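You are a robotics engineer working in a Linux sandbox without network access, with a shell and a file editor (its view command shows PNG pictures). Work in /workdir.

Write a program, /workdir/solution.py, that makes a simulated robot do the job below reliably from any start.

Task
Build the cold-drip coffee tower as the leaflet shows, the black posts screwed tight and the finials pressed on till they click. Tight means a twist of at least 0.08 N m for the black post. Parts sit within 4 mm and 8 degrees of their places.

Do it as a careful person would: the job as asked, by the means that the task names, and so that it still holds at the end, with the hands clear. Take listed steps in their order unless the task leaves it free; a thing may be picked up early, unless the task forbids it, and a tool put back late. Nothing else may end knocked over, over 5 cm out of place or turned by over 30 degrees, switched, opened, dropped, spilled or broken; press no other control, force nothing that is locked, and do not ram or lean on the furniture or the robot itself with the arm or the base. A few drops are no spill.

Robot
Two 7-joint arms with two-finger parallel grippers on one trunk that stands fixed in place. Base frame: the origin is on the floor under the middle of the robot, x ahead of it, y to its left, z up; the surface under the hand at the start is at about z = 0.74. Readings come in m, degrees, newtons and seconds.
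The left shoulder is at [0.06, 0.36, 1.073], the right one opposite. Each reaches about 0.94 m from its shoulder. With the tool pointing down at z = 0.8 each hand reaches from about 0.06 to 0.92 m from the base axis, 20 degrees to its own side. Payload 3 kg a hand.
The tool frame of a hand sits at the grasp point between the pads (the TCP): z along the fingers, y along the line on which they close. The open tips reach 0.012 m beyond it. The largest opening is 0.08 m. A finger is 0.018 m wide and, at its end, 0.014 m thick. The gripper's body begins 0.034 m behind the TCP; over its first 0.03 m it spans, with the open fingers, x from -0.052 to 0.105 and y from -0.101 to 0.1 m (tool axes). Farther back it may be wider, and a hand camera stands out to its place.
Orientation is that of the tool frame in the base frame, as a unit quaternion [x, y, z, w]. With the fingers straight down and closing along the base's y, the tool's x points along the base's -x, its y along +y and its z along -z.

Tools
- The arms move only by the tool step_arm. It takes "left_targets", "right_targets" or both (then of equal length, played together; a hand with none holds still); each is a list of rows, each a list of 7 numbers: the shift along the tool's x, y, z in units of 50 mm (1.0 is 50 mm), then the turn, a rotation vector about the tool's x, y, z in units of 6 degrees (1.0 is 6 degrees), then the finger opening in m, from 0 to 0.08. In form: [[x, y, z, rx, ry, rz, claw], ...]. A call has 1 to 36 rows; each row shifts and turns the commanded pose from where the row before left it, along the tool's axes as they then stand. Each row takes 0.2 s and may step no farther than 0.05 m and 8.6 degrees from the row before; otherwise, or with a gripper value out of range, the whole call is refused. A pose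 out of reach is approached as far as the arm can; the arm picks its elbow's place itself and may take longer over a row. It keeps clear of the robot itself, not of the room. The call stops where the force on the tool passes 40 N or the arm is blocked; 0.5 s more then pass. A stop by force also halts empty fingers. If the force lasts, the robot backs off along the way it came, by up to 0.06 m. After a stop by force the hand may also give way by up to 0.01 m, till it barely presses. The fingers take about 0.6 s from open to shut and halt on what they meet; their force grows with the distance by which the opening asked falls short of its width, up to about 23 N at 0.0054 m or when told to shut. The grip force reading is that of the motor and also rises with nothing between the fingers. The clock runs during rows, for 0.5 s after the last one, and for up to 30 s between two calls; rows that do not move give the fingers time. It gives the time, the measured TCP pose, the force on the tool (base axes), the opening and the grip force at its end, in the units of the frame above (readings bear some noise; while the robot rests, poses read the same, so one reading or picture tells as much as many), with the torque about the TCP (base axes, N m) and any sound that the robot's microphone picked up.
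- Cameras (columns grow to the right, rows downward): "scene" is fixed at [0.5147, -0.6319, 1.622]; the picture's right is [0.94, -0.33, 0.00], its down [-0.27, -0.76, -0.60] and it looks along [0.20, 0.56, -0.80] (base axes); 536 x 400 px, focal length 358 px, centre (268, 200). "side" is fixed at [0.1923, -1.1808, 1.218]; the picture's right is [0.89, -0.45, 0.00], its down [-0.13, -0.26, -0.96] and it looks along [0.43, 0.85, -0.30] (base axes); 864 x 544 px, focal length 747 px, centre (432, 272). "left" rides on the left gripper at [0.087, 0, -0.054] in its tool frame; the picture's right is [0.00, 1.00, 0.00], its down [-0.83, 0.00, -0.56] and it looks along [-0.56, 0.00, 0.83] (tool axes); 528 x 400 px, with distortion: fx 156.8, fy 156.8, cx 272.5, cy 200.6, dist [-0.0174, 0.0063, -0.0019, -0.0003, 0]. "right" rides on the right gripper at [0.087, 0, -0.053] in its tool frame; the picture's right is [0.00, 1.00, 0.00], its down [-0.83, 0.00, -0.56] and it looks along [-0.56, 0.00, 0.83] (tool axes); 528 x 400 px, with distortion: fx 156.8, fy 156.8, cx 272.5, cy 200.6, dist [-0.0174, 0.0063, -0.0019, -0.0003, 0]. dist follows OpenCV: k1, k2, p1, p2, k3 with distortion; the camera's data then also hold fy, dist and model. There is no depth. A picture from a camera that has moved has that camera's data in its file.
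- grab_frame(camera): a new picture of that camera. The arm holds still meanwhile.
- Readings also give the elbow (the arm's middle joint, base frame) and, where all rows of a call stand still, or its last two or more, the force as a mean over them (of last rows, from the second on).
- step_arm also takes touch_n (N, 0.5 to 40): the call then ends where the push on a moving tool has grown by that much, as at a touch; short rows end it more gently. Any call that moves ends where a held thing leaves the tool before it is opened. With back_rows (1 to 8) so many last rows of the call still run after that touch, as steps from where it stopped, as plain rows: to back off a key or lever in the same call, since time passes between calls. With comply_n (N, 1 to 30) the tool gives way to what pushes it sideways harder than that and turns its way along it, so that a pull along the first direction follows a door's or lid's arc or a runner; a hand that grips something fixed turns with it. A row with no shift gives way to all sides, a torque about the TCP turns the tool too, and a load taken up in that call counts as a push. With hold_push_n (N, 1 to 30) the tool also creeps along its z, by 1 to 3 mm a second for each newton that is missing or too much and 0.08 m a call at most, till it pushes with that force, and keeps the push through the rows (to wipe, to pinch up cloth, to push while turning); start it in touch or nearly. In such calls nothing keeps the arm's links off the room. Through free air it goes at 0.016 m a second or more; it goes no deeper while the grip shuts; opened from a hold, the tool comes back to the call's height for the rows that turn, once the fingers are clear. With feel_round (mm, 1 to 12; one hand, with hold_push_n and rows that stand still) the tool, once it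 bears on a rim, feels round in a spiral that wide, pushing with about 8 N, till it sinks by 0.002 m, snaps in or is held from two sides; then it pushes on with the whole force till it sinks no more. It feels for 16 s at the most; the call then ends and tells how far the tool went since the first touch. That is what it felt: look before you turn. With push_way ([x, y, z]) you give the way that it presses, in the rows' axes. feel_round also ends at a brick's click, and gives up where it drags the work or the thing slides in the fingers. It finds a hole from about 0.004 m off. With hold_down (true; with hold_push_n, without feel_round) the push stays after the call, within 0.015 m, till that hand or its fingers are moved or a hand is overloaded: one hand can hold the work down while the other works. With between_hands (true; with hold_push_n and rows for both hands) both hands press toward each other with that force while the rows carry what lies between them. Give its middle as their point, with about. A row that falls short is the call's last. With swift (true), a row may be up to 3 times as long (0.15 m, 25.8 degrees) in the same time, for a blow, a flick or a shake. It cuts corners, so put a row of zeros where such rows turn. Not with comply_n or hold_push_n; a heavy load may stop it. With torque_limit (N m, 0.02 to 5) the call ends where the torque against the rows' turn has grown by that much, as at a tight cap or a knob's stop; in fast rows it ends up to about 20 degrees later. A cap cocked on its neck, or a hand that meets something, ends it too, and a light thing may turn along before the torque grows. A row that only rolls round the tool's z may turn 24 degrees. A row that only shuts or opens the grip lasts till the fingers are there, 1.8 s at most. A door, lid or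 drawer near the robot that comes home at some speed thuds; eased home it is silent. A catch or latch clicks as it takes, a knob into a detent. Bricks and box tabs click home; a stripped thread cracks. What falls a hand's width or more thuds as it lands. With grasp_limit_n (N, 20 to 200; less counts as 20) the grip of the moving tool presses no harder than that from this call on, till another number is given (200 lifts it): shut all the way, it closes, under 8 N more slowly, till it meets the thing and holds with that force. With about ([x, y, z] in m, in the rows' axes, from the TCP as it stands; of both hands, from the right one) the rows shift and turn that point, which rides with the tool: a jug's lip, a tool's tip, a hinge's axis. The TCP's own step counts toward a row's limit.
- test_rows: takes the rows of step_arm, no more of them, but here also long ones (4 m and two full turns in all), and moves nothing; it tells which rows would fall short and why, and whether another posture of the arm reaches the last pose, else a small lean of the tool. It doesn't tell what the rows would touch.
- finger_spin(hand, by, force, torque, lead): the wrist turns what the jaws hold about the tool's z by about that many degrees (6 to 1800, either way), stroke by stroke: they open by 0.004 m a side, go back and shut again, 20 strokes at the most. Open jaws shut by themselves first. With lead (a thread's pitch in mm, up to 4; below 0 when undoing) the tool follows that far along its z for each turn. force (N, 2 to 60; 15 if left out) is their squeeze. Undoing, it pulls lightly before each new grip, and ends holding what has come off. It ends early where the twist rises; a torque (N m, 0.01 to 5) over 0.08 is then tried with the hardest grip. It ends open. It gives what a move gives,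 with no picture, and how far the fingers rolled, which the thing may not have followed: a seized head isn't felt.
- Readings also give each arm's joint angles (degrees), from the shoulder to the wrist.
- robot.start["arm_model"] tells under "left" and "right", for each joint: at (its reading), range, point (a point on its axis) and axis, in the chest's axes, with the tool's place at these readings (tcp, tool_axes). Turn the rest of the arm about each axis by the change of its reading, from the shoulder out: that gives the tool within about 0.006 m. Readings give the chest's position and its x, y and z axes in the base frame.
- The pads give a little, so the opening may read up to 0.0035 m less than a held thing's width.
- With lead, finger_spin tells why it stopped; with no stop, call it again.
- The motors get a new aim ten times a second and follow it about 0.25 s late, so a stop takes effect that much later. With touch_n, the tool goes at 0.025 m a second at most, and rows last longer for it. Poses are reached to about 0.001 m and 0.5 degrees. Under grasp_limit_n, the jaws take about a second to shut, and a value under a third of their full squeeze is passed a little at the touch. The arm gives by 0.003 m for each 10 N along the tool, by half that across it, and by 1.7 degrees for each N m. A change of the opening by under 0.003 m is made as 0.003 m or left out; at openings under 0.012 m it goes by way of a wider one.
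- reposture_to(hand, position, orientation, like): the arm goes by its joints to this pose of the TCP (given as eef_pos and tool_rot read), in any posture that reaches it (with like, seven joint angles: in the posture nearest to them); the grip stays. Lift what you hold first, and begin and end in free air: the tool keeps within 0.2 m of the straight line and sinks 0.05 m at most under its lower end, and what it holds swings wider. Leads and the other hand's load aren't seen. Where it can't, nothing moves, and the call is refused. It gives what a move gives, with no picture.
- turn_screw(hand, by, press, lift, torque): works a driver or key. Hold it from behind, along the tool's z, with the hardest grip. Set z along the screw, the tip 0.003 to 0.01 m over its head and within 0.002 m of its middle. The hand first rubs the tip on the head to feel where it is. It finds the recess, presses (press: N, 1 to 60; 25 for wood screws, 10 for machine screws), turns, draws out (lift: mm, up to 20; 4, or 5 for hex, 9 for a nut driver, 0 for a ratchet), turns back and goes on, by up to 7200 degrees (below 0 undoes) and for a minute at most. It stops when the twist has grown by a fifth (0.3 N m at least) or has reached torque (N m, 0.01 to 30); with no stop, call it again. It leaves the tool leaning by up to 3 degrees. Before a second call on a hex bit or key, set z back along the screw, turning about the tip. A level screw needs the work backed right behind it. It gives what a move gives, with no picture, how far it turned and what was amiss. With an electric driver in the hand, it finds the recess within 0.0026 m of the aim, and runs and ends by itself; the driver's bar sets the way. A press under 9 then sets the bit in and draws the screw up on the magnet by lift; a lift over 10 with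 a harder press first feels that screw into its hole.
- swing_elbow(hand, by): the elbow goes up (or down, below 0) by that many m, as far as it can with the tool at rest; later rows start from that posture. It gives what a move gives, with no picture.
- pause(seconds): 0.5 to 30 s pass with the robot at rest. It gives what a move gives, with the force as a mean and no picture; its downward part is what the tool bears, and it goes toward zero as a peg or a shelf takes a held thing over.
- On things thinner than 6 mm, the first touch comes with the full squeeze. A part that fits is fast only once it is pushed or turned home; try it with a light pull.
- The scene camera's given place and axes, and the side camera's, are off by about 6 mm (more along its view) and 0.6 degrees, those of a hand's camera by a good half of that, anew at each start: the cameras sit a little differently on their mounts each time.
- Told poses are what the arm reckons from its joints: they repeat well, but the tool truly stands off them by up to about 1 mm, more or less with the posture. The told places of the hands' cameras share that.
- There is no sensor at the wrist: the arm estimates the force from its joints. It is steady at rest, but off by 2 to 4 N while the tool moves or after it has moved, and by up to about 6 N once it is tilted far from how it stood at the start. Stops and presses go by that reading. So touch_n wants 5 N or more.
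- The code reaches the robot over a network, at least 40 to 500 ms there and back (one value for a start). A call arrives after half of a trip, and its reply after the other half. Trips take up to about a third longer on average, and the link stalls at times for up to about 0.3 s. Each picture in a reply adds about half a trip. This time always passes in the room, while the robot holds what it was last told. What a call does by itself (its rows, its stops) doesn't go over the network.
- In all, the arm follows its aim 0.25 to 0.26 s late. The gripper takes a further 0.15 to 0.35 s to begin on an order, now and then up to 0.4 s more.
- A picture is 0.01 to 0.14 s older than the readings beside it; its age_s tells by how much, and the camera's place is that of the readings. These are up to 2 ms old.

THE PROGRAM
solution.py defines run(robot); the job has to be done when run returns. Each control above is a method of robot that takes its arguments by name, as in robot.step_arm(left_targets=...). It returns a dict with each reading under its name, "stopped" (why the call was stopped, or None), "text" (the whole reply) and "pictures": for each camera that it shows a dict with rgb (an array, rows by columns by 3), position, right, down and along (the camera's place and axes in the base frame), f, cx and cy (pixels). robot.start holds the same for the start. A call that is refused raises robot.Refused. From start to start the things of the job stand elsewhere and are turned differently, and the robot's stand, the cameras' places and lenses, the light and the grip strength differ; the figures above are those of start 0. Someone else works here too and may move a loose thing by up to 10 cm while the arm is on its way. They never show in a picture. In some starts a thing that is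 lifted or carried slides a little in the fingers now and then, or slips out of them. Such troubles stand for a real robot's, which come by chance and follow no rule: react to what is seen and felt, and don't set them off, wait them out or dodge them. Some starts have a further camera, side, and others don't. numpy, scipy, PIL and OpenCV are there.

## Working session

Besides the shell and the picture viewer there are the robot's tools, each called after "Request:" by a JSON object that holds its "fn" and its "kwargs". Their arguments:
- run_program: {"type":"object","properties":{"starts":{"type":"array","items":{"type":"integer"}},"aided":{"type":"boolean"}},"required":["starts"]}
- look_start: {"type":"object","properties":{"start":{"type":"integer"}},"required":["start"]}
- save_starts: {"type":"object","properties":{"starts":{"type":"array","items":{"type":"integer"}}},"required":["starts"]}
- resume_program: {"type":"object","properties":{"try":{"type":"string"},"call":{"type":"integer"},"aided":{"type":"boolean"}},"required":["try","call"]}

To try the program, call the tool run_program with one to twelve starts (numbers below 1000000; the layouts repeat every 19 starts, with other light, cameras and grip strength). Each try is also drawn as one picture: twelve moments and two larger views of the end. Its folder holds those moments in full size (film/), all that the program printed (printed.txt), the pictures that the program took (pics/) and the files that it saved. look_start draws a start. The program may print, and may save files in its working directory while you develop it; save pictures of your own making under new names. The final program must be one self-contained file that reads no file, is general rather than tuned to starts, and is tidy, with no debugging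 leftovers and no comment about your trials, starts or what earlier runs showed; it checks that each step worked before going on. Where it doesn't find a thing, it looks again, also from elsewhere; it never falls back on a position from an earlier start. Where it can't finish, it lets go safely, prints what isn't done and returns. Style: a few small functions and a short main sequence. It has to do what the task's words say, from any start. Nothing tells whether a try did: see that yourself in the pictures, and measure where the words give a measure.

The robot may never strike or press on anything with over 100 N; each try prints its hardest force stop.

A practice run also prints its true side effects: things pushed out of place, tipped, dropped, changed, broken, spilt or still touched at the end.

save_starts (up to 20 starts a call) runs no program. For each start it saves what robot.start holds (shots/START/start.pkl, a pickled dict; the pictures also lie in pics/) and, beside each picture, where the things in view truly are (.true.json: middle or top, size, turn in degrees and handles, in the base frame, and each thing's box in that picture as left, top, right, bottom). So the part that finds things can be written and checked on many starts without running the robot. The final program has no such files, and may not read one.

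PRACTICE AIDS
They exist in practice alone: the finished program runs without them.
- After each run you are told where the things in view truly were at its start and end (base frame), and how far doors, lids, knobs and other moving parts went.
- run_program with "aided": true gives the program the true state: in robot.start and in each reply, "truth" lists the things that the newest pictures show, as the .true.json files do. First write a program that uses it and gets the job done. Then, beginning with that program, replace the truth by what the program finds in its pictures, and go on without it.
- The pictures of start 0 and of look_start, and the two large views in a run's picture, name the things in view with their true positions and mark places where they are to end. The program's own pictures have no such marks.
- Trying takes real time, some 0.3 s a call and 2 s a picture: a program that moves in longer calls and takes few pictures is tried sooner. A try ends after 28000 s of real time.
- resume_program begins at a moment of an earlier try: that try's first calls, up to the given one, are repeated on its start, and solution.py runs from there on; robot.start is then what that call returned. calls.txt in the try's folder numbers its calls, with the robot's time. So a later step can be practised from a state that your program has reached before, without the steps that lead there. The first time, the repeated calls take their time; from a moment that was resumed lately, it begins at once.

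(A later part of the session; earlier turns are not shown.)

Request:
{"fn": "run_program", "kwargs": {"starts": [232,233,234,235,236,237,238,239,240,241,242,243]}}

```text
start 232: the program ran to its end; ended at 1104 s after 402 calls; force stops 0; side effects: none; picture: runs/031_start232/film.png
truly, at the start (base frame, m): tower base middle [0.729, -0.042, 0.756], turned -102.0 degrees; three-armed shelf middle [0.521, -0.008, 0.745], turned -164.0 degrees; three-armed shelf middle [0.739, 0.161, 0.745], turned 65.0 degrees; brass post middle [0.566, 0.305, 0.805], turned -62.0 degrees; brass post middle [0.619, 0.333, 0.805], turned -62.0 degrees; brass post middle [0.672, 0.362, 0.805], turned -62.0 degrees; small carafe middle [0.799, -0.205, 0.784], turned -167.0 degrees; grounds cup middle [0.804, -0.371, 0.77], turned -47.0 degrees; ceramic filter middle [0.504, -0.159, 0.765], turned 90.0 degrees; sprinkler plate middle [0.466, -0.415, 0.747], turned 35.0 degrees; water flask middle [0.603, -0.2, 0.788], turned 94.0 degrees; flask lid middle [0.623, -0.398, 0.748], turned 95.0 degrees; drip needle middle [0.667, -0.309, 0.813], turned -79.0 degrees; black post middle [0.542, 0.351, 0.816], turned -62.0 degrees; brass finial middle [0.494, -0.276, 0.75], turned -97.0 degrees; black post middle [0.595, 0.379, 0.816], turned -62.0 degrees
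truly, at the end (base frame, m): tower base middle [0.691, -0.005, 0.756], turned -90.0 degrees; three-armed shelf middle [0.683, -0.019, 0.965], turned 149.0 degrees; three-armed shelf middle [0.684, 0.009, 0.869], turned 30.0 degrees; brass post middle [0.756, -0.006, 0.927], turned -123.0 degrees; brass post middle [0.66, 0.051, 0.927], turned -123.0 degrees; brass post middle [0.659, -0.06, 0.927], turned 28.0 degrees; small carafe middle [0.692, -0.006, 0.804], turned -166.0 degrees; grounds cup middle [0.692, -0.005, 0.89], turned -17.0 degrees; ceramic filter middle [0.692, -0.005, 0.888], turned 119.0 degrees; sprinkler plate middle [0.692, -0.006, 0.922], turned 74.0 degrees; water flask middle [0.692, -0.006, 1.004], turned 133.0 degrees; flask lid middle [0.692, -0.006, 1.054], turned 94.0 degrees; drip needle middle [0.692, -0.007, 1.017], turned -50.0 degrees; black post middle [0.755, -0.006, 0.824], turned -82.0 degrees; brass finial middle [0.66, 0.051, 0.981], turned -78.0 degrees; black post middle [0.66, 0.05, 0.824], turned -81.0 degrees
Trying again: the carafe is not where it was.

start 233: the program ran to its end; ended at 1153 s after 447 calls; force stops 0; side effects: none; picture: runs/031_start233/film.png
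truly, at the start (base frame, m): tower base middle [0.681, -0.071, 0.756], turned -91.0 degrees; three-armed shelf middle [0.467, 0.164, 0.745], turned 75.0 degrees; three-armed shelf middle [0.751, 0.109, 0.745], turned -95.0 degrees; brass post middle [0.635, 0.232, 0.805], turned -63.0 degrees; brass post middle [0.688, 0.259, 0.805], turned -63.0 degrees; brass post middle [0.742, 0.286, 0.805], turned -63.0 degrees; small carafe middle [0.787, -0.247, 0.784], turned 6.0 degrees; grounds cup middle [0.484, -0.5, 0.77], turned -88.0 degrees; ceramic filter middle [0.502, -0.013, 0.765], turned -50.0 degrees; sprinkler plate middle [0.542, -0.201, 0.747], turned 86.0 degrees; water flask middle [0.713, -0.614, 0.788], turned -175.0 degrees; flask lid middle [0.894, -0.42, 0.748], turned -16.0 degrees; drip needle middle [0.675, -0.355, 0.813], turned -106.0 degrees; black post middle [0.611, 0.278, 0.816], turned -63.0 degrees; brass finial middle [0.441, -0.206, 0.75], turned -102.0 degrees; black post middle [0.665, 0.305, 0.816], turned -63.0 degrees
truly, at the end (base frame, m): tower base middle [0.656, -0.049, 0.756], turned -86.0 degrees; three-armed shelf middle [0.649, -0.064, 0.965], turned 154.0 degrees; three-armed shelf middle [0.673, -0.048, 0.869], turned -86.0 degrees; brass post middle [0.721, -0.045, 0.927], turned -136.0 degrees; brass post middle [0.62, 0.004, 0.927], turned -135.0 degrees; brass post middle [0.628, -0.107, 0.927], turned -179.0 degrees; small carafe middle [0.657, -0.05, 0.804], turned 11.0 degrees; grounds cup middle [0.657, -0.049, 0.89], turned -45.0 degrees; ceramic filter middle [0.657, -0.049, 0.888], turned -56.0 degrees; sprinkler plate middle [0.657, -0.05, 0.922], turned 98.0 degrees; water flask middle [0.656, -0.05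, 1.004], turned -131.0 degrees; flask lid middle [0.655, -0.05, 1.054], turned 149.0 degrees; drip needle middle [0.655, -0.05, 1.017], turned -77.0 degrees; black post middle [0.72, -0.045, 0.824], turned -89.0 degrees; brass finial middle [0.62, 0.004, 0.981], turned -84.0 degrees; black post middle [0.621, 0.004, 0.824], turned -89.0 degrees
Trying again: the sprinkler has slipped in the fingers.
Trying again: the finial is not where it was.
Trying again: the finial has slipped in the fingers.
Trying again: the needle has slipped in the fingers.

start 234: the program ran to its end; ended at 1160 s after 442 calls; force stops 0; side effects: none; picture: runs/031_start234/film.png
truly, at the start (base frame, m): tower base middle [0.786, -0.08, 0.756], turned -92.0 degrees; three-armed shelf middle [0.638, 0.122, 0.745], turned 89.0 degrees; three-armed shelf middle [0.824, 0.108, 0.745], turned -101.0 degrees; brass post middle [0.633, 0.234, 0.805], turned -76.0 degrees; brass post middle [0.692, 0.248, 0.805], turned -76.0 degrees; brass post middle [0.75, 0.263, 0.805], turned -76.0 degrees; small carafe middle [0.889, -0.294, 0.784], turned -150.0 degrees; grounds cup middle [0.568, -0.416, 0.77], turned -67.0 degrees; ceramic filter middle [0.644, -0.22, 0.765], turned 0.0 degrees; sprinkler plate middle [0.582, -0.085, 0.747], turned 49.0 degrees; water flask middle [0.808, -0.421, 0.788], turned 5.0 degrees; flask lid middle [0.694, -0.576, 0.748], turned 57.0 degrees; drip needle middle [0.652, -0.34, 0.813], turned -80.0 degrees; black post middle [0.621, 0.284, 0.816], turned -76.0 degrees; brass finial middle [0.696, -0.213, 0.75], turned 138.0 degrees; black post middle [0.679, 0.299, 0.816], turned -76.0 degrees
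truly, at the end (base frame, m): tower base middle [0.683, -0.029, 0.756], turned -63.0 degrees; three-armed shelf middle [0.671, -0.02, 0.965], turned 57.0 degrees; three-armed shelf middle [0.698, -0.021, 0.869], turned -63.0 degrees; brass post middle [0.68, -0.093, 0.927], turned -160.0 degrees; brass post middle [0.63, 0.005, 0.927], turned -80.0 degrees; brass post middle [0.741, 0.0, 0.927], turned -70.0 degrees; small carafe middle [0.684, -0.029, 0.804], turned 132.0 degrees; grounds cup middle [0.685, -0.028, 0.89], turned -40.0 degrees; ceramic filter middle [0.684, -0.029, 0.888], turned -12.0 degrees; sprinkler plate middle [0.684, -0.029, 0.922], turned 46.0 degrees; water flask middle [0.685, -0.028, 1.004], turned 32.0 degrees; flask lid middle [0.684, -0.028, 1.054], turned 104.0 degrees; drip needle middle [0.684, -0.028, 1.017], turned -52.0 degrees; black post middle [0.74, 0.0, 0.824], turned -79.0 degrees; brass finial middle [0.63, 0.005, 0.981], turned -155.0 degrees; black post middle [0.63, 0.006, 0.824], turned -91.0 degrees
Trying again: the black post has slipped in the fingers.
Trying again: the carafe has slipped in the fingers.
Trying again: the sprinkler has not come between the fingers.

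start 235: the program ran to its end; ended at 973 s after 366 calls; force stops 0; side effects: none; picture: runs/031_start235/film.png
truly, at the start (base frame, m): tower base middle [0.689, -0.051, 0.756], turned -89.0 degrees; three-armed shelf middle [0.506, 0.157, 0.745], turned -78.0 degrees; three-armed shelf middle [0.662, 0.196, 0.745], turned -96.0 degrees; brass post middle [0.664, 0.315, 0.805], turned -66.0 degrees; brass post middle [0.719, 0.34, 0.805], turned -66.0 degrees; brass post middle [0.774, 0.364, 0.805], turned -66.0 degrees; small carafe middle [0.675, -0.211, 0.784], turned -160.0 degrees; grounds cup middle [0.514, -0.484, 0.77], turned 128.0 degrees; ceramic filter middle [0.475, -0.035, 0.765], turned 149.0 degrees; sprinkler plate middle [0.877, -0.332, 0.747], turned 103.0 degrees; water flask middle [0.746, -0.502, 0.788], turned 61.0 degrees; flask lid middle [0.507, -0.175, 0.748], turned 91.0 degrees; drip needle middle [0.659, -0.313, 0.813], turned -94.0 degrees; black post middle [0.643, 0.363, 0.816], turned -66.0 degrees; brass finial middle [0.6, -0.31, 0.75], turned -23.0 degrees; black post middle [0.698, 0.387, 0.816], turned -66.0 degrees
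truly, at the end (base frame, m): tower base middle [0.67, -0.031, 0.756], turned -89.0 degrees; three-armed shelf middle [0.663, -0.045, 0.869], turned 151.0 degrees; three-armed shelf middle [0.687, -0.031, 0.965], turned -89.0 degrees; brass post middle [0.735, -0.03, 0.927], turned -115.0 degrees; brass post middle [0.637, 0.023, 0.927], turned -114.0 degrees; brass post middle [0.64, -0.087, 0.927], turned -25.0 degrees; small carafe middle [0.671, -0.032, 0.804], turned 92.0 degrees; grounds cup middle [0.671, -0.031, 0.89], turned 179.0 degrees; ceramic filter middle [0.671, -0.031, 0.888], turned 140.0 degrees; sprinkler plate middle [0.671, -0.031, 0.922], turned -57.0 degrees; water flask middle [0.671, -0.031, 1.004], turned 103.0 degrees; flask lid middle [0.671, -0.031, 1.054], turned 103.0 degrees; drip needle middle [0.671, -0.031, 1.017], turned -64.0 degrees; black post middle [0.734, -0.03, 0.824], turned -85.0 degrees; brass finial middle [0.64, -0.087, 0.981], turned -141.0 degrees; black post middle [0.637, 0.024, 0.824], turned -84.0 degrees

start 236: the program ran to its end; ended at 969 s after 352 calls; force stops 0; side effects: none; picture: runs/031_start236/film.png
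truly, at the start (base frame, m): tower base middle [0.68, -0.048, 0.756], turned -86.0 degrees; three-armed shelf middle [0.57, 0.176, 0.745], turned -84.0 degrees; three-armed shelf middle [0.757, 0.165, 0.745], turned -100.0 degrees; brass post middle [0.705, 0.332, 0.805], turned -107.0 degrees; brass post middle [0.763, 0.315, 0.805], turned -107.0 degrees; brass post middle [0.82, 0.297, 0.805], turned -107.0 degrees; small carafe middle [0.747, -0.206, 0.784], turned 8.0 degrees; grounds cup middle [0.799, -0.462, 0.77], turned 30.0 degrees; ceramic filter middle [0.675, -0.433, 0.765], turned -119.0 degrees; sprinkler plate middle [0.775, -0.339, 0.747], turned -52.0 degrees; water flask middle [0.587, -0.532, 0.788], turned -72.0 degrees; flask lid middle [0.563, -0.33, 0.748], turned -96.0 degrees; drip needle middle [0.663, -0.207, 0.813], turned -95.0 degrees; black post middle [0.72, 0.382, 0.816], turned -107.0 degrees; brass finial middle [0.542, -0.026, 0.75], turned -138.0 degrees; black post middle [0.777, 0.364, 0.816], turned -107.0 degrees
truly, at the end (base frame, m): tower base middle [0.681, -0.049, 0.756], turned -86.0 degrees; three-armed shelf middle [0.698, -0.048, 0.869], turned -86.0 degrees; three-armed shelf middle [0.674, -0.063, 0.965], turned 154.0 degrees; brass post middle [0.645, 0.004, 0.927], turned -121.0 degrees; brass post middle [0.653, -0.107, 0.927], turned 139.0 degrees; brass post middle [0.745, -0.044, 0.927], turned -52.0 degrees; small carafe middle [0.681, -0.049, 0.804], turned -26.0 degrees; grounds cup middle [0.682, -0.049, 0.89], turned 64.0 degrees; ceramic filter middle [0.682, -0.048, 0.888], turned -95.0 degrees; sprinkler plate middle [0.681, -0.048, 0.922], turned -28.0 degrees; water flask middle [0.682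, -0.049, 1.004], turned -27.0 degrees; flask lid middle [0.682, -0.048, 1.054], turned -72.0 degrees; drip needle middle [0.682, -0.049, 1.017], turned -140.0 degrees; black post middle [0.653, -0.107, 0.824], turned 49.0 degrees; brass finial middle [0.645, 0.004, 0.981], turned -114.0 degrees; black post middle [0.645, 0.004, 0.824], turned -69.0 degrees

start 237: the program ran to its end; ended at 976 s after 348 calls; force stops 0; side effects: none; picture: runs/031_start237/film.png
truly, at the start (base frame, m): tower base middle [0.63, -0.1, 0.756], turned -95.0 degrees; three-armed shelf middle [0.483, 0.106, 0.745], turned -123.0 degrees; three-armed shelf middle [0.689, 0.148, 0.745], turned -164.0 degrees; brass post middle [0.585, 0.274, 0.805], turned -70.0 degrees; brass post middle [0.642, 0.294, 0.805], turned -70.0 degrees; brass post middle [0.698, 0.314, 0.805], turned -70.0 degrees; small carafe middle [0.717, -0.262, 0.784], turned -169.0 degrees; grounds cup middle [0.618, -0.485, 0.77], turned 171.0 degrees; ceramic filter middle [0.773, -0.144, 0.765], turned -68.0 degrees; sprinkler plate middle [0.467, -0.066, 0.747], turned 31.0 degrees; water flask middle [0.502, -0.592, 0.788], turned 26.0 degrees; flask lid middle [0.815, -0.36, 0.748], turned 81.0 degrees; drip needle middle [0.523, -0.351, 0.813], turned -103.0 degrees; black post middle [0.568, 0.323, 0.816], turned -70.0 degrees; brass finial middle [0.636, -0.236, 0.75], turned -72.0 degrees; black post middle [0.624, 0.343, 0.816], turned -70.0 degrees
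truly, at the end (base frame, m): tower base middle [0.629, -0.097, 0.756], turned -94.0 degrees; three-armed shelf middle [0.646, -0.098, 0.869], turned -94.0 degrees; three-armed shelf middle [0.62, -0.11, 0.965], turned 146.0 degrees; brass post middle [0.601, -0.04, 0.927], turned -114.0 degrees; brass post middle [0.593, -0.15, 0.927], turned -134.0 degrees; brass post middle [0.693, -0.102, 0.927], turned -24.0 degrees; small carafe middle [0.63, -0.097, 0.804], turned 178.0 degrees; grounds cup middle [0.63, -0.097, 0.89], turned -153.0 degrees; ceramic filter middle [0.629, -0.097, 0.888], turned -52.0 degrees; sprinkler plate middle [0.63, -0.097, 0.922], turned 26.0 degrees; water flask middle [0.63, -0.097, 1.004], turned 82.0 degrees; flask lid middle [0.629, -0.097, 1.054], turned 100.0 degrees; drip needle middle [0.629, -0.097, 1.017], turned -77.0 degrees; black post middle [0.601, -0.04, 0.824], turned -76.0 degrees; brass finial middle [0.593, -0.15, 0.981], turned -176.0 degrees; black post middle [0.593, -0.151, 0.824], turned -103.0 degrees

start 238: the program ran to its end; ended at 949 s after 314 calls; force stops 0; side effects: none; picture: runs/031_start238/film.png
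truly, at the start (base frame, m): tower base middle [0.75, -0.046, 0.756], turned -85.0 degrees; three-armed shelf middle [0.654, 0.177, 0.745], turned 111.0 degrees; three-armed shelf middle [0.833, 0.164, 0.745], turned -15.0 degrees; brass post middle [0.669, 0.312, 0.805], turned -58.0 degrees; brass post middle [0.72, 0.344, 0.805], turned -58.0 degrees; brass post middle [0.77, 0.377, 0.805], turned -58.0 degrees; small carafe middle [0.589, -0.099, 0.784], turned 112.0 degrees; grounds cup middle [0.906, -0.374, 0.77], turned -132.0 degrees; ceramic filter middle [0.891, -0.033, 0.765], turned 138.0 degrees; sprinkler plate middle [0.859, -0.254, 0.747], turned -120.0 degrees; water flask middle [0.748, -0.546, 0.788], turned 168.0 degrees; flask lid middle [0.644, -0.306, 0.748], turned 180.0 degrees; drip needle middle [0.637, -0.199, 0.813], turned -109.0 degrees; black post middle [0.641, 0.356, 0.816], turned -58.0 degrees; brass finial middle [0.682, -0.43, 0.75], turned 86.0 degrees; black post middle [0.692, 0.388, 0.816], turned -58.0 degrees
truly, at the end (base frame, m): tower base middle [0.7, 0.023, 0.756], turned -86.0 degrees; three-armed shelf middle [0.641, 0.162, 0.745], turned 103.0 degrees; three-armed shelf middle [0.716, 0.024, 0.869], turned -86.0 degrees; brass post middle [0.764, 0.027, 0.927], turned -114.0 degrees; brass post middle [0.703, 0.182, 0.748], turned 9.0 degrees; brass post middle [0.664, 0.076, 0.927], turned -34.0 degrees; small carafe middle [0.7, 0.022, 0.804], turned 56.0 degrees; grounds cup middle [0.7, 0.022, 0.89], turned 33.0 degrees; ceramic filter middle [0.7, 0.022, 0.888], turned 45.0 degrees; sprinkler plate middle [0.7, 0.022, 0.922], turned 84.0 degrees; water flask middle [0.748, -0.546, 0.788], turned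 168.0 degrees; flask lid middle [0.644, -0.306, 0.748], turned 180.0 degrees; drip needle middle [0.637, -0.199, 0.813], turned -109.0 degrees; black post middle [0.764, 0.028, 0.824], turned -83.0 degrees; brass finial middle [0.682, -0.43, 0.75], turned 86.0 degrees; black post middle [0.664, 0.076, 0.824], turned -82.0 degrees
Trying again: the brass post has slipped in the fingers.
Trying again: the brass post has not come between the fingers.
Trying again: the brass post has to be looked at anew.
Trying again: the brass post may not be where it seems to be.
Stopped: there is no safe way to fetch the brass post. Not done: brass post, shelf, finial, finial, finial, flask, lid, needle

start 239: the program ran to its end; ended at 1154 s after 404 calls; force stops 0; side effects: none; picture: runs/031_start239/film.png
truly, at the start (base frame, m): tower base middle [0.775, -0.199, 0.756], turned 152.0 degrees; three-armed shelf middle [0.575, 0.075, 0.745], turned -100.0 degrees; three-armed shelf middle [0.787, 0.069, 0.745], turned -124.0 degrees; brass post middle [0.662, 0.205, 0.805], turned -78.0 degrees; brass post middle [0.721, 0.218, 0.805], turned -78.0 degrees; brass post middle [0.78, 0.23, 0.805], turned -78.0 degrees; small carafe middle [0.909, -0.42, 0.784], turned -157.0 degrees; grounds cup middle [0.59, -0.16, 0.77], turned -98.0 degrees; ceramic filter middle [0.618, -0.275, 0.765], turned -97.0 degrees; sprinkler plate middle [0.542, -0.297, 0.747], turned 3.0 degrees; water flask middle [0.888, -0.593, 0.788], turned 122.0 degrees; flask lid middle [0.556, -0.455, 0.748], turned 32.0 degrees; drip needle middle [0.794, -0.398, 0.813], turned -109.0 degrees; black post middle [0.652, 0.256, 0.816], turned -78.0 degrees; brass finial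 middle [0.616, -0.067, 0.75], turned -98.0 degrees; black post middle [0.71, 0.268, 0.816], turned -78.0 degrees
truly, at the end (base frame, m): tower base middle [0.645, -0.076, 0.756], turned 163.0 degrees; three-armed shelf middle [0.661, -0.071, 0.965], turned -77.0 degrees; three-armed shelf middle [0.641, -0.091, 0.869], turned 163.0 degrees; brass post middle [0.626, -0.137, 0.927], turned -176.0 degrees; brass post middle [0.601, -0.029, 0.927], turned -86.0 degrees; brass post middle [0.708, -0.062, 0.927], turned -86.0 degrees; small carafe middle [0.645, -0.076, 0.804], turned 65.0 degrees; grounds cup middle [0.646, -0.075, 0.89], turned -95.0 degrees; ceramic filter middle [0.646, -0.075, 0.888], turned -75.0 degrees; sprinkler plate middle [0.646, -0.075, 0.922], turned 16.0 degrees; water flask middle [0.646, -0.074, 1.004], turned -5.0 degrees; flask lid middle [0.646, -0.074, 1.054], turned 65.0 degrees; drip needle middle [0.646, -0.074, 1.017], turned -86.0 degrees; black post middle [0.626, -0.137, 0.824], turned -168.0 degrees; brass finial middle [0.708, -0.061, 0.981], turned -104.0 degrees; black post middle [0.707, -0.061, 0.824], turned -82.0 degrees
Trying again: the finial is not where it was.

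start 240: the program ran to its end; ended at 963 s after 369 calls; force stops 0; side effects: none; picture: runs/031_start240/film.png
truly, at the start (base frame, m): tower base middle [0.667, 0.052, 0.756], turned -84.0 degrees; three-armed shelf middle [0.457, 0.243, 0.745], turned 70.0 degrees; three-armed shelf middle [0.686, 0.246, 0.745], turned -72.0 degrees; brass post middle [0.49, 0.399, 0.805], turned -73.0 degrees; brass post middle [0.547, 0.416, 0.805], turned -73.0 degrees; brass post middle [0.605, 0.433, 0.805], turned -73.0 degrees; small carafe middle [0.733, -0.116, 0.784], turned -41.0 degrees; grounds cup middle [0.704, -0.242, 0.77], turned -178.0 degrees; ceramic filter middle [0.61, -0.29, 0.765], turned 142.0 degrees; sprinkler plate middle [0.434, -0.15, 0.747], turned 80.0 degrees; water flask middle [0.579, -0.379, 0.788], turned -6.0 degrees; flask lid middle [0.519, -0.136, 0.748], turned 2.0 degrees; drip needle middle [0.602, -0.142, 0.813], turned -87.0 degrees; black post middle [0.475, 0.448, 0.816], turned -73.0 degrees; brass finial middle [0.492, -0.282, 0.75], turned -112.0 degrees; black post middle [0.532, 0.466, 0.816], turned -73.0 degrees
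truly, at the end (base frame, m): tower base middle [0.667, 0.053, 0.756], turned -85.0 degrees; three-armed shelf middle [0.66, 0.038, 0.965], turned 155.0 degrees; three-armed shelf middle [0.683, 0.054, 0.869], turned -85.0 degrees; brass post middle [0.731, 0.059, 0.927], turned -126.0 degrees; brass post middle [0.63, 0.105, 0.927], turned -119.0 degrees; brass post middle [0.64, -0.005, 0.927], turned 22.0 degrees; small carafe middle [0.667, 0.053, 0.804], turned -46.0 degrees; grounds cup middle [0.667, 0.052, 0.89], turned -153.0 degrees; sprinkler plate middle [0.667, 0.052, 0.922], turned 84.0 degrees; water flask middle [0.668, 0.053, 1.004], turned 29.0 degrees; flask lid middle [0.668, 0.052, 1.054], turned 35.0 degrees; drip needle middle [0.668, 0.052, 1.017], turned 28.0 degrees; black post middle [0.73, 0.059, 0.824], turned -78.0 degrees; brass finial middle [0.731, 0.059, 0.981], turned 43.0 degrees; black post middle [0.63, 0.105, 0.824], turned -143.0 degrees; brass finial middle [0.64, -0.005, 0.981], turned -143.0 degrees
Trying again: the brass post has slipped in the fingers.

start 241: the program ran to its end; ended at 1221 s after 493 calls; force stops 0; side effects: none; picture: runs/031_start241/film.png
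truly, at the start (base frame, m): tower base middle [0.68, 0.002, 0.756], turned -100.0 degrees; three-armed shelf middle [0.442, 0.109, 0.745], turned 74.0 degrees; three-armed shelf middle [0.739, 0.223, 0.745], turned 131.0 degrees; brass post middle [0.516, 0.407, 0.805], turned -108.0 degrees; brass post middle [0.573, 0.388, 0.805], turned -108.0 degrees; brass post middle [0.63, 0.369, 0.805], turned -108.0 degrees; small carafe middle [0.67, -0.17, 0.784], turned -101.0 degrees; grounds cup middle [0.5, -0.412, 0.77], turned -77.0 degrees; ceramic filter middle [0.509, -0.073, 0.765], turned -44.0 degrees; sprinkler plate middle [0.81, -0.315, 0.747], turned -179.0 degrees; water flask middle [0.518, -0.299, 0.788], turned 163.0 degrees; flask lid middle [0.715, -0.359, 0.748], turned 86.0 degrees; drip needle middle [0.519, -0.183, 0.813], turned -71.0 degrees; black post middle [0.533, 0.456, 0.816], turned -108.0 degrees; brass finial middle [0.604, 0.169, 0.75], turned 20.0 degrees; black post middle [0.59, 0.437, 0.816], turned -108.0 degrees
truly, at the end (base frame, m): tower base middle [0.677, 0.003, 0.756], turned -102.0 degrees; three-armed shelf middle [0.667, -0.009, 0.869], turned 138.0 degrees; three-armed shelf middle [0.667, -0.009, 0.965], turned 138.0 degrees; brass post middle [0.657, 0.063, 0.927], turned -110.0 degrees; brass post middle [0.635, -0.045, 0.927], turned -130.0 degrees; brass post middle [0.74, -0.01, 0.927], turned -120.0 degrees; small carafe middle [0.678, 0.004, 0.804], turned -93.0 degrees; grounds cup middle [0.678, 0.003, 0.89], turned 11.0 degrees; ceramic filter middle [0.676, 0.003, 0.888], turned -67.0 degrees; sprinkler plate middle [0.678, 0.003, 0.922], turned -151.0 degrees; water flask middle [0.678, 0.002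, 1.004], turned 140.0 degrees; flask lid middle [0.677, 0.002, 1.054], turned 123.0 degrees; drip needle middle [0.677, 0.002, 1.017], turned -63.0 degrees; black post middle [0.74, -0.01, 0.824], turned 158.0 degrees; brass finial middle [0.657, 0.063, 0.981], turned -11.0 degrees; black post middle [0.635, -0.045, 0.824], turned -98.0 degrees
Trying again: the black post has slipped in the fingers.
Trying again: the black post has slipped in the fingers.
Trying again: the shelf has slipped in the fingers.
Trying again: the finial has slipped in the fingers.
Trying again: the finial has to be looked at anew.
Trying again: the flask has slipped in the fingers.

start 242: the program ran to its end; ended at 1497 s after 412 calls; force stops 0; side effects: none; picture: runs/031_start242/film.png
truly, at the start (base frame, m): tower base middle [0.656, -0.09, 0.756], turned 102.0 degrees; three-armed shelf middle [0.431, 0.003, 0.745], turned -161.0 degrees; three-armed shelf middle [0.639, 0.116, 0.745], turned -14.0 degrees; brass post middle [0.621, 0.304, 0.805], turned -102.0 degrees; brass post middle [0.679, 0.292, 0.805], turned -102.0 degrees; brass post middle [0.738, 0.279, 0.805], turned -102.0 degrees; small carafe middle [0.433, -0.329, 0.784], turned -7.0 degrees; grounds cup middle [0.716, -0.278, 0.77], turned -76.0 degrees; ceramic filter middle [0.664, -0.484, 0.765], turned 178.0 degrees; sprinkler plate middle [0.435, -0.177, 0.747], turned 75.0 degrees; water flask middle [0.771, -0.484, 0.788], turned 65.0 degrees; flask lid middle [0.548, -0.459, 0.748], turned 163.0 degrees; drip needle middle [0.597, -0.366, 0.813], turned -87.0 degrees; black post middle [0.632, 0.355, 0.816], turned -102.0 degrees; brass finial middle [0.538, -0.289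, 0.75], turned 52.0 degrees; black post middle [0.691, 0.343, 0.816], turned -102.0 degrees
truly, at the end (base frame, m): tower base middle [0.637, -0.086, 0.756], turned 94.0 degrees; three-armed shelf middle [0.646, -0.099, 0.869], turned -146.0 degrees; three-armed shelf middle [0.639, 0.116, 0.745], turned -14.0 degrees; brass post middle [0.621, 0.304, 0.805], turned -102.0 degrees; brass post middle [0.68, 0.292, 0.805], turned -102.0 degrees; brass post middle [0.738, 0.279, 0.805], turned -102.0 degrees; small carafe middle [0.638, -0.085, 0.804], turned 57.0 degrees; grounds cup middle [0.638, -0.085, 0.89], turned -55.0 degrees; ceramic filter middle [0.655, -0.379, 0.753], turned 162.0 degrees; sprinkler plate middle [0.435, -0.177, 0.747], turned 75.0 degrees; water flask middle [0.771, -0.484, 0.788], turned 65.0 degrees; flask lid middle [0.548, -0.459, 0.748], turned 163.0 degrees; drip needle middle [0.597, -0.366, 0.813], turned -87.0 degrees; black post middle [0.673, -0.139, 0.824], turned 115.0 degrees; brass finial middle [0.538, -0.289, 0.75], turned 52.0 degrees; black post middle [0.574, -0.091, 0.824], turned -58.0 degrees
Trying again: the cup has slipped in the fingers.
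Trying again: the filter has slipped in the fingers.
Trying again: the filter has to be looked at anew.
Trying again: the filter has to be looked at anew.
Trying again: the filter has slipped in the fingers.
Stopped: the filter is not to be found. Not done: filter, sprinkler, brass post, brass post, brass post, shelf, finial, finial, finial, flask, lid, needle

start 243: the program ran to its end; ended at 953 s after 350 calls; force stops 0; side effects: none; picture: runs/031_start243/film.png
truly, at the start (base frame, m): tower base middle [0.602, -0.107, 0.756], turned 3.0 degrees; three-armed shelf middle [0.525, 0.095, 0.745], turned 35.0 degrees; three-armed shelf middle [0.722, 0.098, 0.745], turned 136.0 degrees; brass post middle [0.626, 0.277, 0.805], turned -78.0 degrees; brass post middle [0.684, 0.289, 0.805], turned -78.0 degrees; brass post middle [0.743, 0.301, 0.805], turned -78.0 degrees; small carafe middle [0.712, -0.374, 0.784], turned -116.0 degrees; grounds cup middle [0.525, -0.436, 0.77], turned 123.0 degrees; ceramic filter middle [0.436, -0.381, 0.765], turned 142.0 degrees; sprinkler plate middle [0.784, -0.17, 0.747], turned 21.0 degrees; water flask middle [0.65, -0.554, 0.788], turned 114.0 degrees; flask lid middle [0.453, -0.152, 0.748], turned -19.0 degrees; drip needle middle [0.561, -0.307, 0.813], turned -52.0 degrees; black post middle [0.615, 0.328, 0.816], turned -78.0 degrees; brass finial middle [0.474, -0.215, 0.75], turned 98.0 degrees; black post middle [0.674, 0.34, 0.816], turned -78.0 degrees
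truly, at the end (base frame, m): tower base middle [0.601, -0.106, 0.756], turned 2.0 degrees; three-armed shelf middle [0.601, -0.09, 0.869], turned 2.0 degrees; three-armed shelf middle [0.587, -0.114, 0.965], turned 121.0 degrees; brass post middle [0.599, -0.042, 0.927], turned -126.0 degrees; brass post middle [0.546, -0.14, 0.927], turned -146.0 degrees; brass post middle [0.657, -0.136, 0.927], turned -106.0 degrees; small carafe middle [0.602, -0.106, 0.804], turned -144.0 degrees; grounds cup middle [0.601, -0.106, 0.89], turned 155.0 degrees; ceramic filter middle [0.601, -0.107, 0.888], turned 164.0 degrees; sprinkler plate middle [0.601, -0.106, 0.922], turned 34.0 degrees; water flask middle [0.601, -0.107, 1.004], turned 155.0 degrees; flask lid middle [0.602, -0.106, 1.054], turned -25.0 degrees; drip needle middle [0.601, -0.107, 1.017], turned -39.0 degrees; black post middle [0.599, -0.042, 0.824], turned -94.0 degrees; brass finial middle [0.546, -0.14, 0.981], turned 40.0 degrees; black post middle [0.546, -0.14, 0.824], turned -101.0 degrees
```

```bash
cd /workdir; cat lastn.py; cat replay.py; ls runs/031_start238/pics | tail -30; tail -40 runs/031_start238/calls.txt | cut -c1-150; ls runs/031_start242/pics | wc -l
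```

```text
import sys,glob
from PIL import Image,ImageDraw
W,H=396,300
rows=[a.split(':') for a in sys.argv[1:]]
im=Image.new('RGB',(4*W,len(rows)*H))
for r,(run,ks) in enumerate(rows):
    ps=[p for p in sorted(glob.glob(f'runs/{run}/pics/*.png'))]
    print(run,' '.join(p.split('/')[-1][:5] for p in ps[-50:]))
    for i,k in enumerate(ks.split(',')):
        f=ps[int(k)] if k[0]=='-' else [p for p in ps if p.split('/')[-1].startswith(k)][0]
        p=Image.open(f).convert('RGB').crop((70,10,470,313)).resize((W,H),Image.LANCZOS).point(lambda v:int(255*(v/255)**0.8))
        ImageDraw.Draw(p).text((4,4),run[-6:]+' '+f.split('/')[-1],fill=(255,255,0)); im.paste(p,(i*W,r*H))
im.save('pics/a.png')
# offline survey from a clean run's saved pictures: B=surveyed('026_start700020')
import sol,glob,json,pickle
from sol import *
from PIL import Image
np.set_printoptions(precision=1,suppress=True,linewidth=200)
def pics(run):
    out=[]
    for p in sorted(glob.glob(f'runs/{run}/pics/*.png')):
        n=p.split('/')[-1]
        if n.startswith('000'): continue
        j=json.load(open(p[:-3]+'json')); j={k:np.array(v) if isinstance(v,list) else v for k,v in j.items()}
        j['rgb']=np.array(Image.open(p).convert('RGB')); j['name']=n; out.append(j)
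    return out
class Replay:
    Refused=KeyboardInterrupt
    def __init__(s,run):
        s.start=pickle.load(open('shots/0/start.pkl','rb')); s.rep=dict(s.start,stopped=None); s.pics=pics(run); s.i=0
    def step_arm(s,**kw):
        k=[k for k in kw if k.endswith('targets')][0]; side=k.split('_')[0]
        P=Pose(s.rep[side+'_eef_pos'],Rotation.from_quat(s.rep[side+'_tool_rot']).as_matrix())
        for r in kw[k]: P=P@Pose(np.array(r[:3])*.05,turn(np.array(r[3:6])*6))
        s.rep=dict(s.rep,**{side+'_eef_pos':P.p,side+'_tool_rot':Rotation.from_matrix(P.R).as_quat()}); return s.rep
    def grab_frame(s,camera):
        p=s.pics[s.i]; s.i+=1; assert camera in p['name'],p['name']; return {'pictures':{camera:p}}
def note(tag,kind,*a):
    if a and isinstance(a[0],Fit): print(tag,kind,'sup %.2f'%a[0].support,a[0].pose.p*1e3,'lean %.0f yaw %.0f'%(a[0].pose.lean,a[0].pose.yaw))
    elif a and isinstance(a[0],Plan): print(tag,kind,'cost %.2f'%a[0].cost)
sol.note=note
def surveyed(run):
    import os
    f=f'states/{run}.pkl'; R=Replay(run); B=Bench(R)
    if not os.path.exists(f):
        survey(B); pickle.dump((R.i,[(p.kind,p.pose) for p in [B.base]+B.parts],B.edges,B.walls,B.fixtures,B.lost,[(h.mount,h.offset) for h in B.hands]),open(f,'wb'))
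    R.i,th,B.edges,B.walls,B.fixtures,B.lost,m=pickle.load(open(f,'rb')); B.base,*B.parts=[Part(*t) for t in th]
    for h,(a,b) in zip(B.hands,m): h.mount,h.offset=a,b
    return B
def view(B,name,opening=.08):
    p=[p for p in B.robot.pics if p['name'].startswith(name)][0]; h=B.left if 'left' in p['name'] else B.right
    c=told_camera(p).shifted(-h.offset); nom=Pose([.087,0,-.0535],np.array([[0,1,0],[-.8277,0,-.5612],[-.5612,0,.8277]]).T)
    return View(p,h.camera(p),c@nom.inverse(),opening)
307_left.json
307_left.png
311_left.json
311_left.png
313_left.json
313_left.png
315_left.json
315_left.png
317_left.json
317_left.png
329_left.json
329_left.png
332_left.json
332_left.png
334_left.json
334_left.png
336_left.json
336_left.png
339_left.json
339_left.png
341_left.json
341_left.png
343_left.json
343_left.png
345_left.json
345_left.png
347_left.json
347_left.png
349_left.json
349_left.png
275 795.0 s step_arm
276 795.1 s grab_frame
277 798.9 s step_arm
278 798.9 s grab_frame
279 813.4 s step_arm
280 813.5 s grab_frame
281 819.1 s step_arm
282 819.2 s grab_frame
283 836.8 s step_arm
284 838.4 s step_arm
285 841.2 s step_arm
286 843.0 s step_arm
287 847.8 s step_arm
288 849.2 s step_arm
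289 850.2 s step_arm
290 851.4 s step_arm
291 852.2 s step_arm
292 854.1 s step_arm
293 854.2 s grab_frame
294 857.5 s step_arm
295 860.5 s step_arm
296 860.6 s grab_frame
297 864.1 s step_arm
298 864.2 s grab_frame
299 878.0 s step_arm
300 878.1 s grab_frame
301 884.3 s step_arm
302 884.4 s grab_frame
303 900.8 s step_arm
304 900.8 s grab_frame
305 904.4 s step_arm
306 904.5 s grab_frame
307 908.0 s step_arm
308 908.1 s grab_frame
309 924.4 s step_arm
310 924.5 s grab_frame
311 930.7 s step_arm
312 930.8 s grab_frame
313 948.2 s step_arm
314 949.4 s reposture_to
266
```

View /workdir/runs/031_start238/film.png

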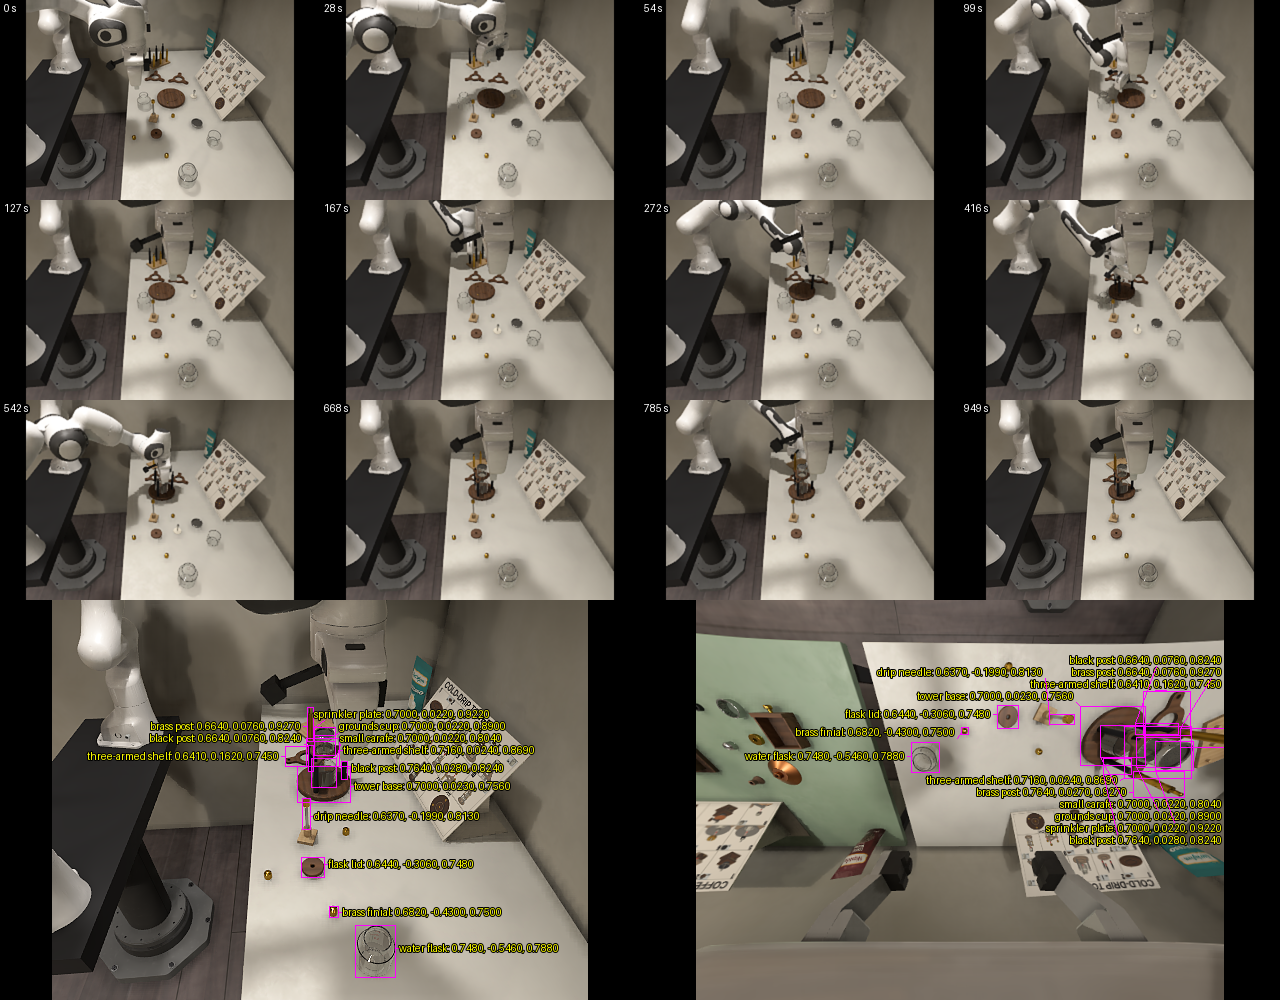

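```bash
cd /workdir; python lastn.py 031_start238:-20,-19,-18,-17 031_start238:-16,-15,-14,-13 031_start238:-12,-11,-10,-7 031_start238:-6,-3,-2,-1 | head -1
```

```text
031_start238 098_l 113_l 116_l 123_l 137_l 139_l 146_l 158_l 161_r 167_r 174_r 177_l 183_l 190_l 193_r 199_r 206_r 210_r 216_r 228_r 234_r 240_r 244_l 250_l 256_l 258_l 269_l 271_l 273_l 275_l 277_l 280_l 286_l 292_l 297_l 307_l 311_l 313_l 315_l 317_l 329_l 332_l 334_l 336_l 339_l 341_l 343_l 345_l 347_l 349_l
```

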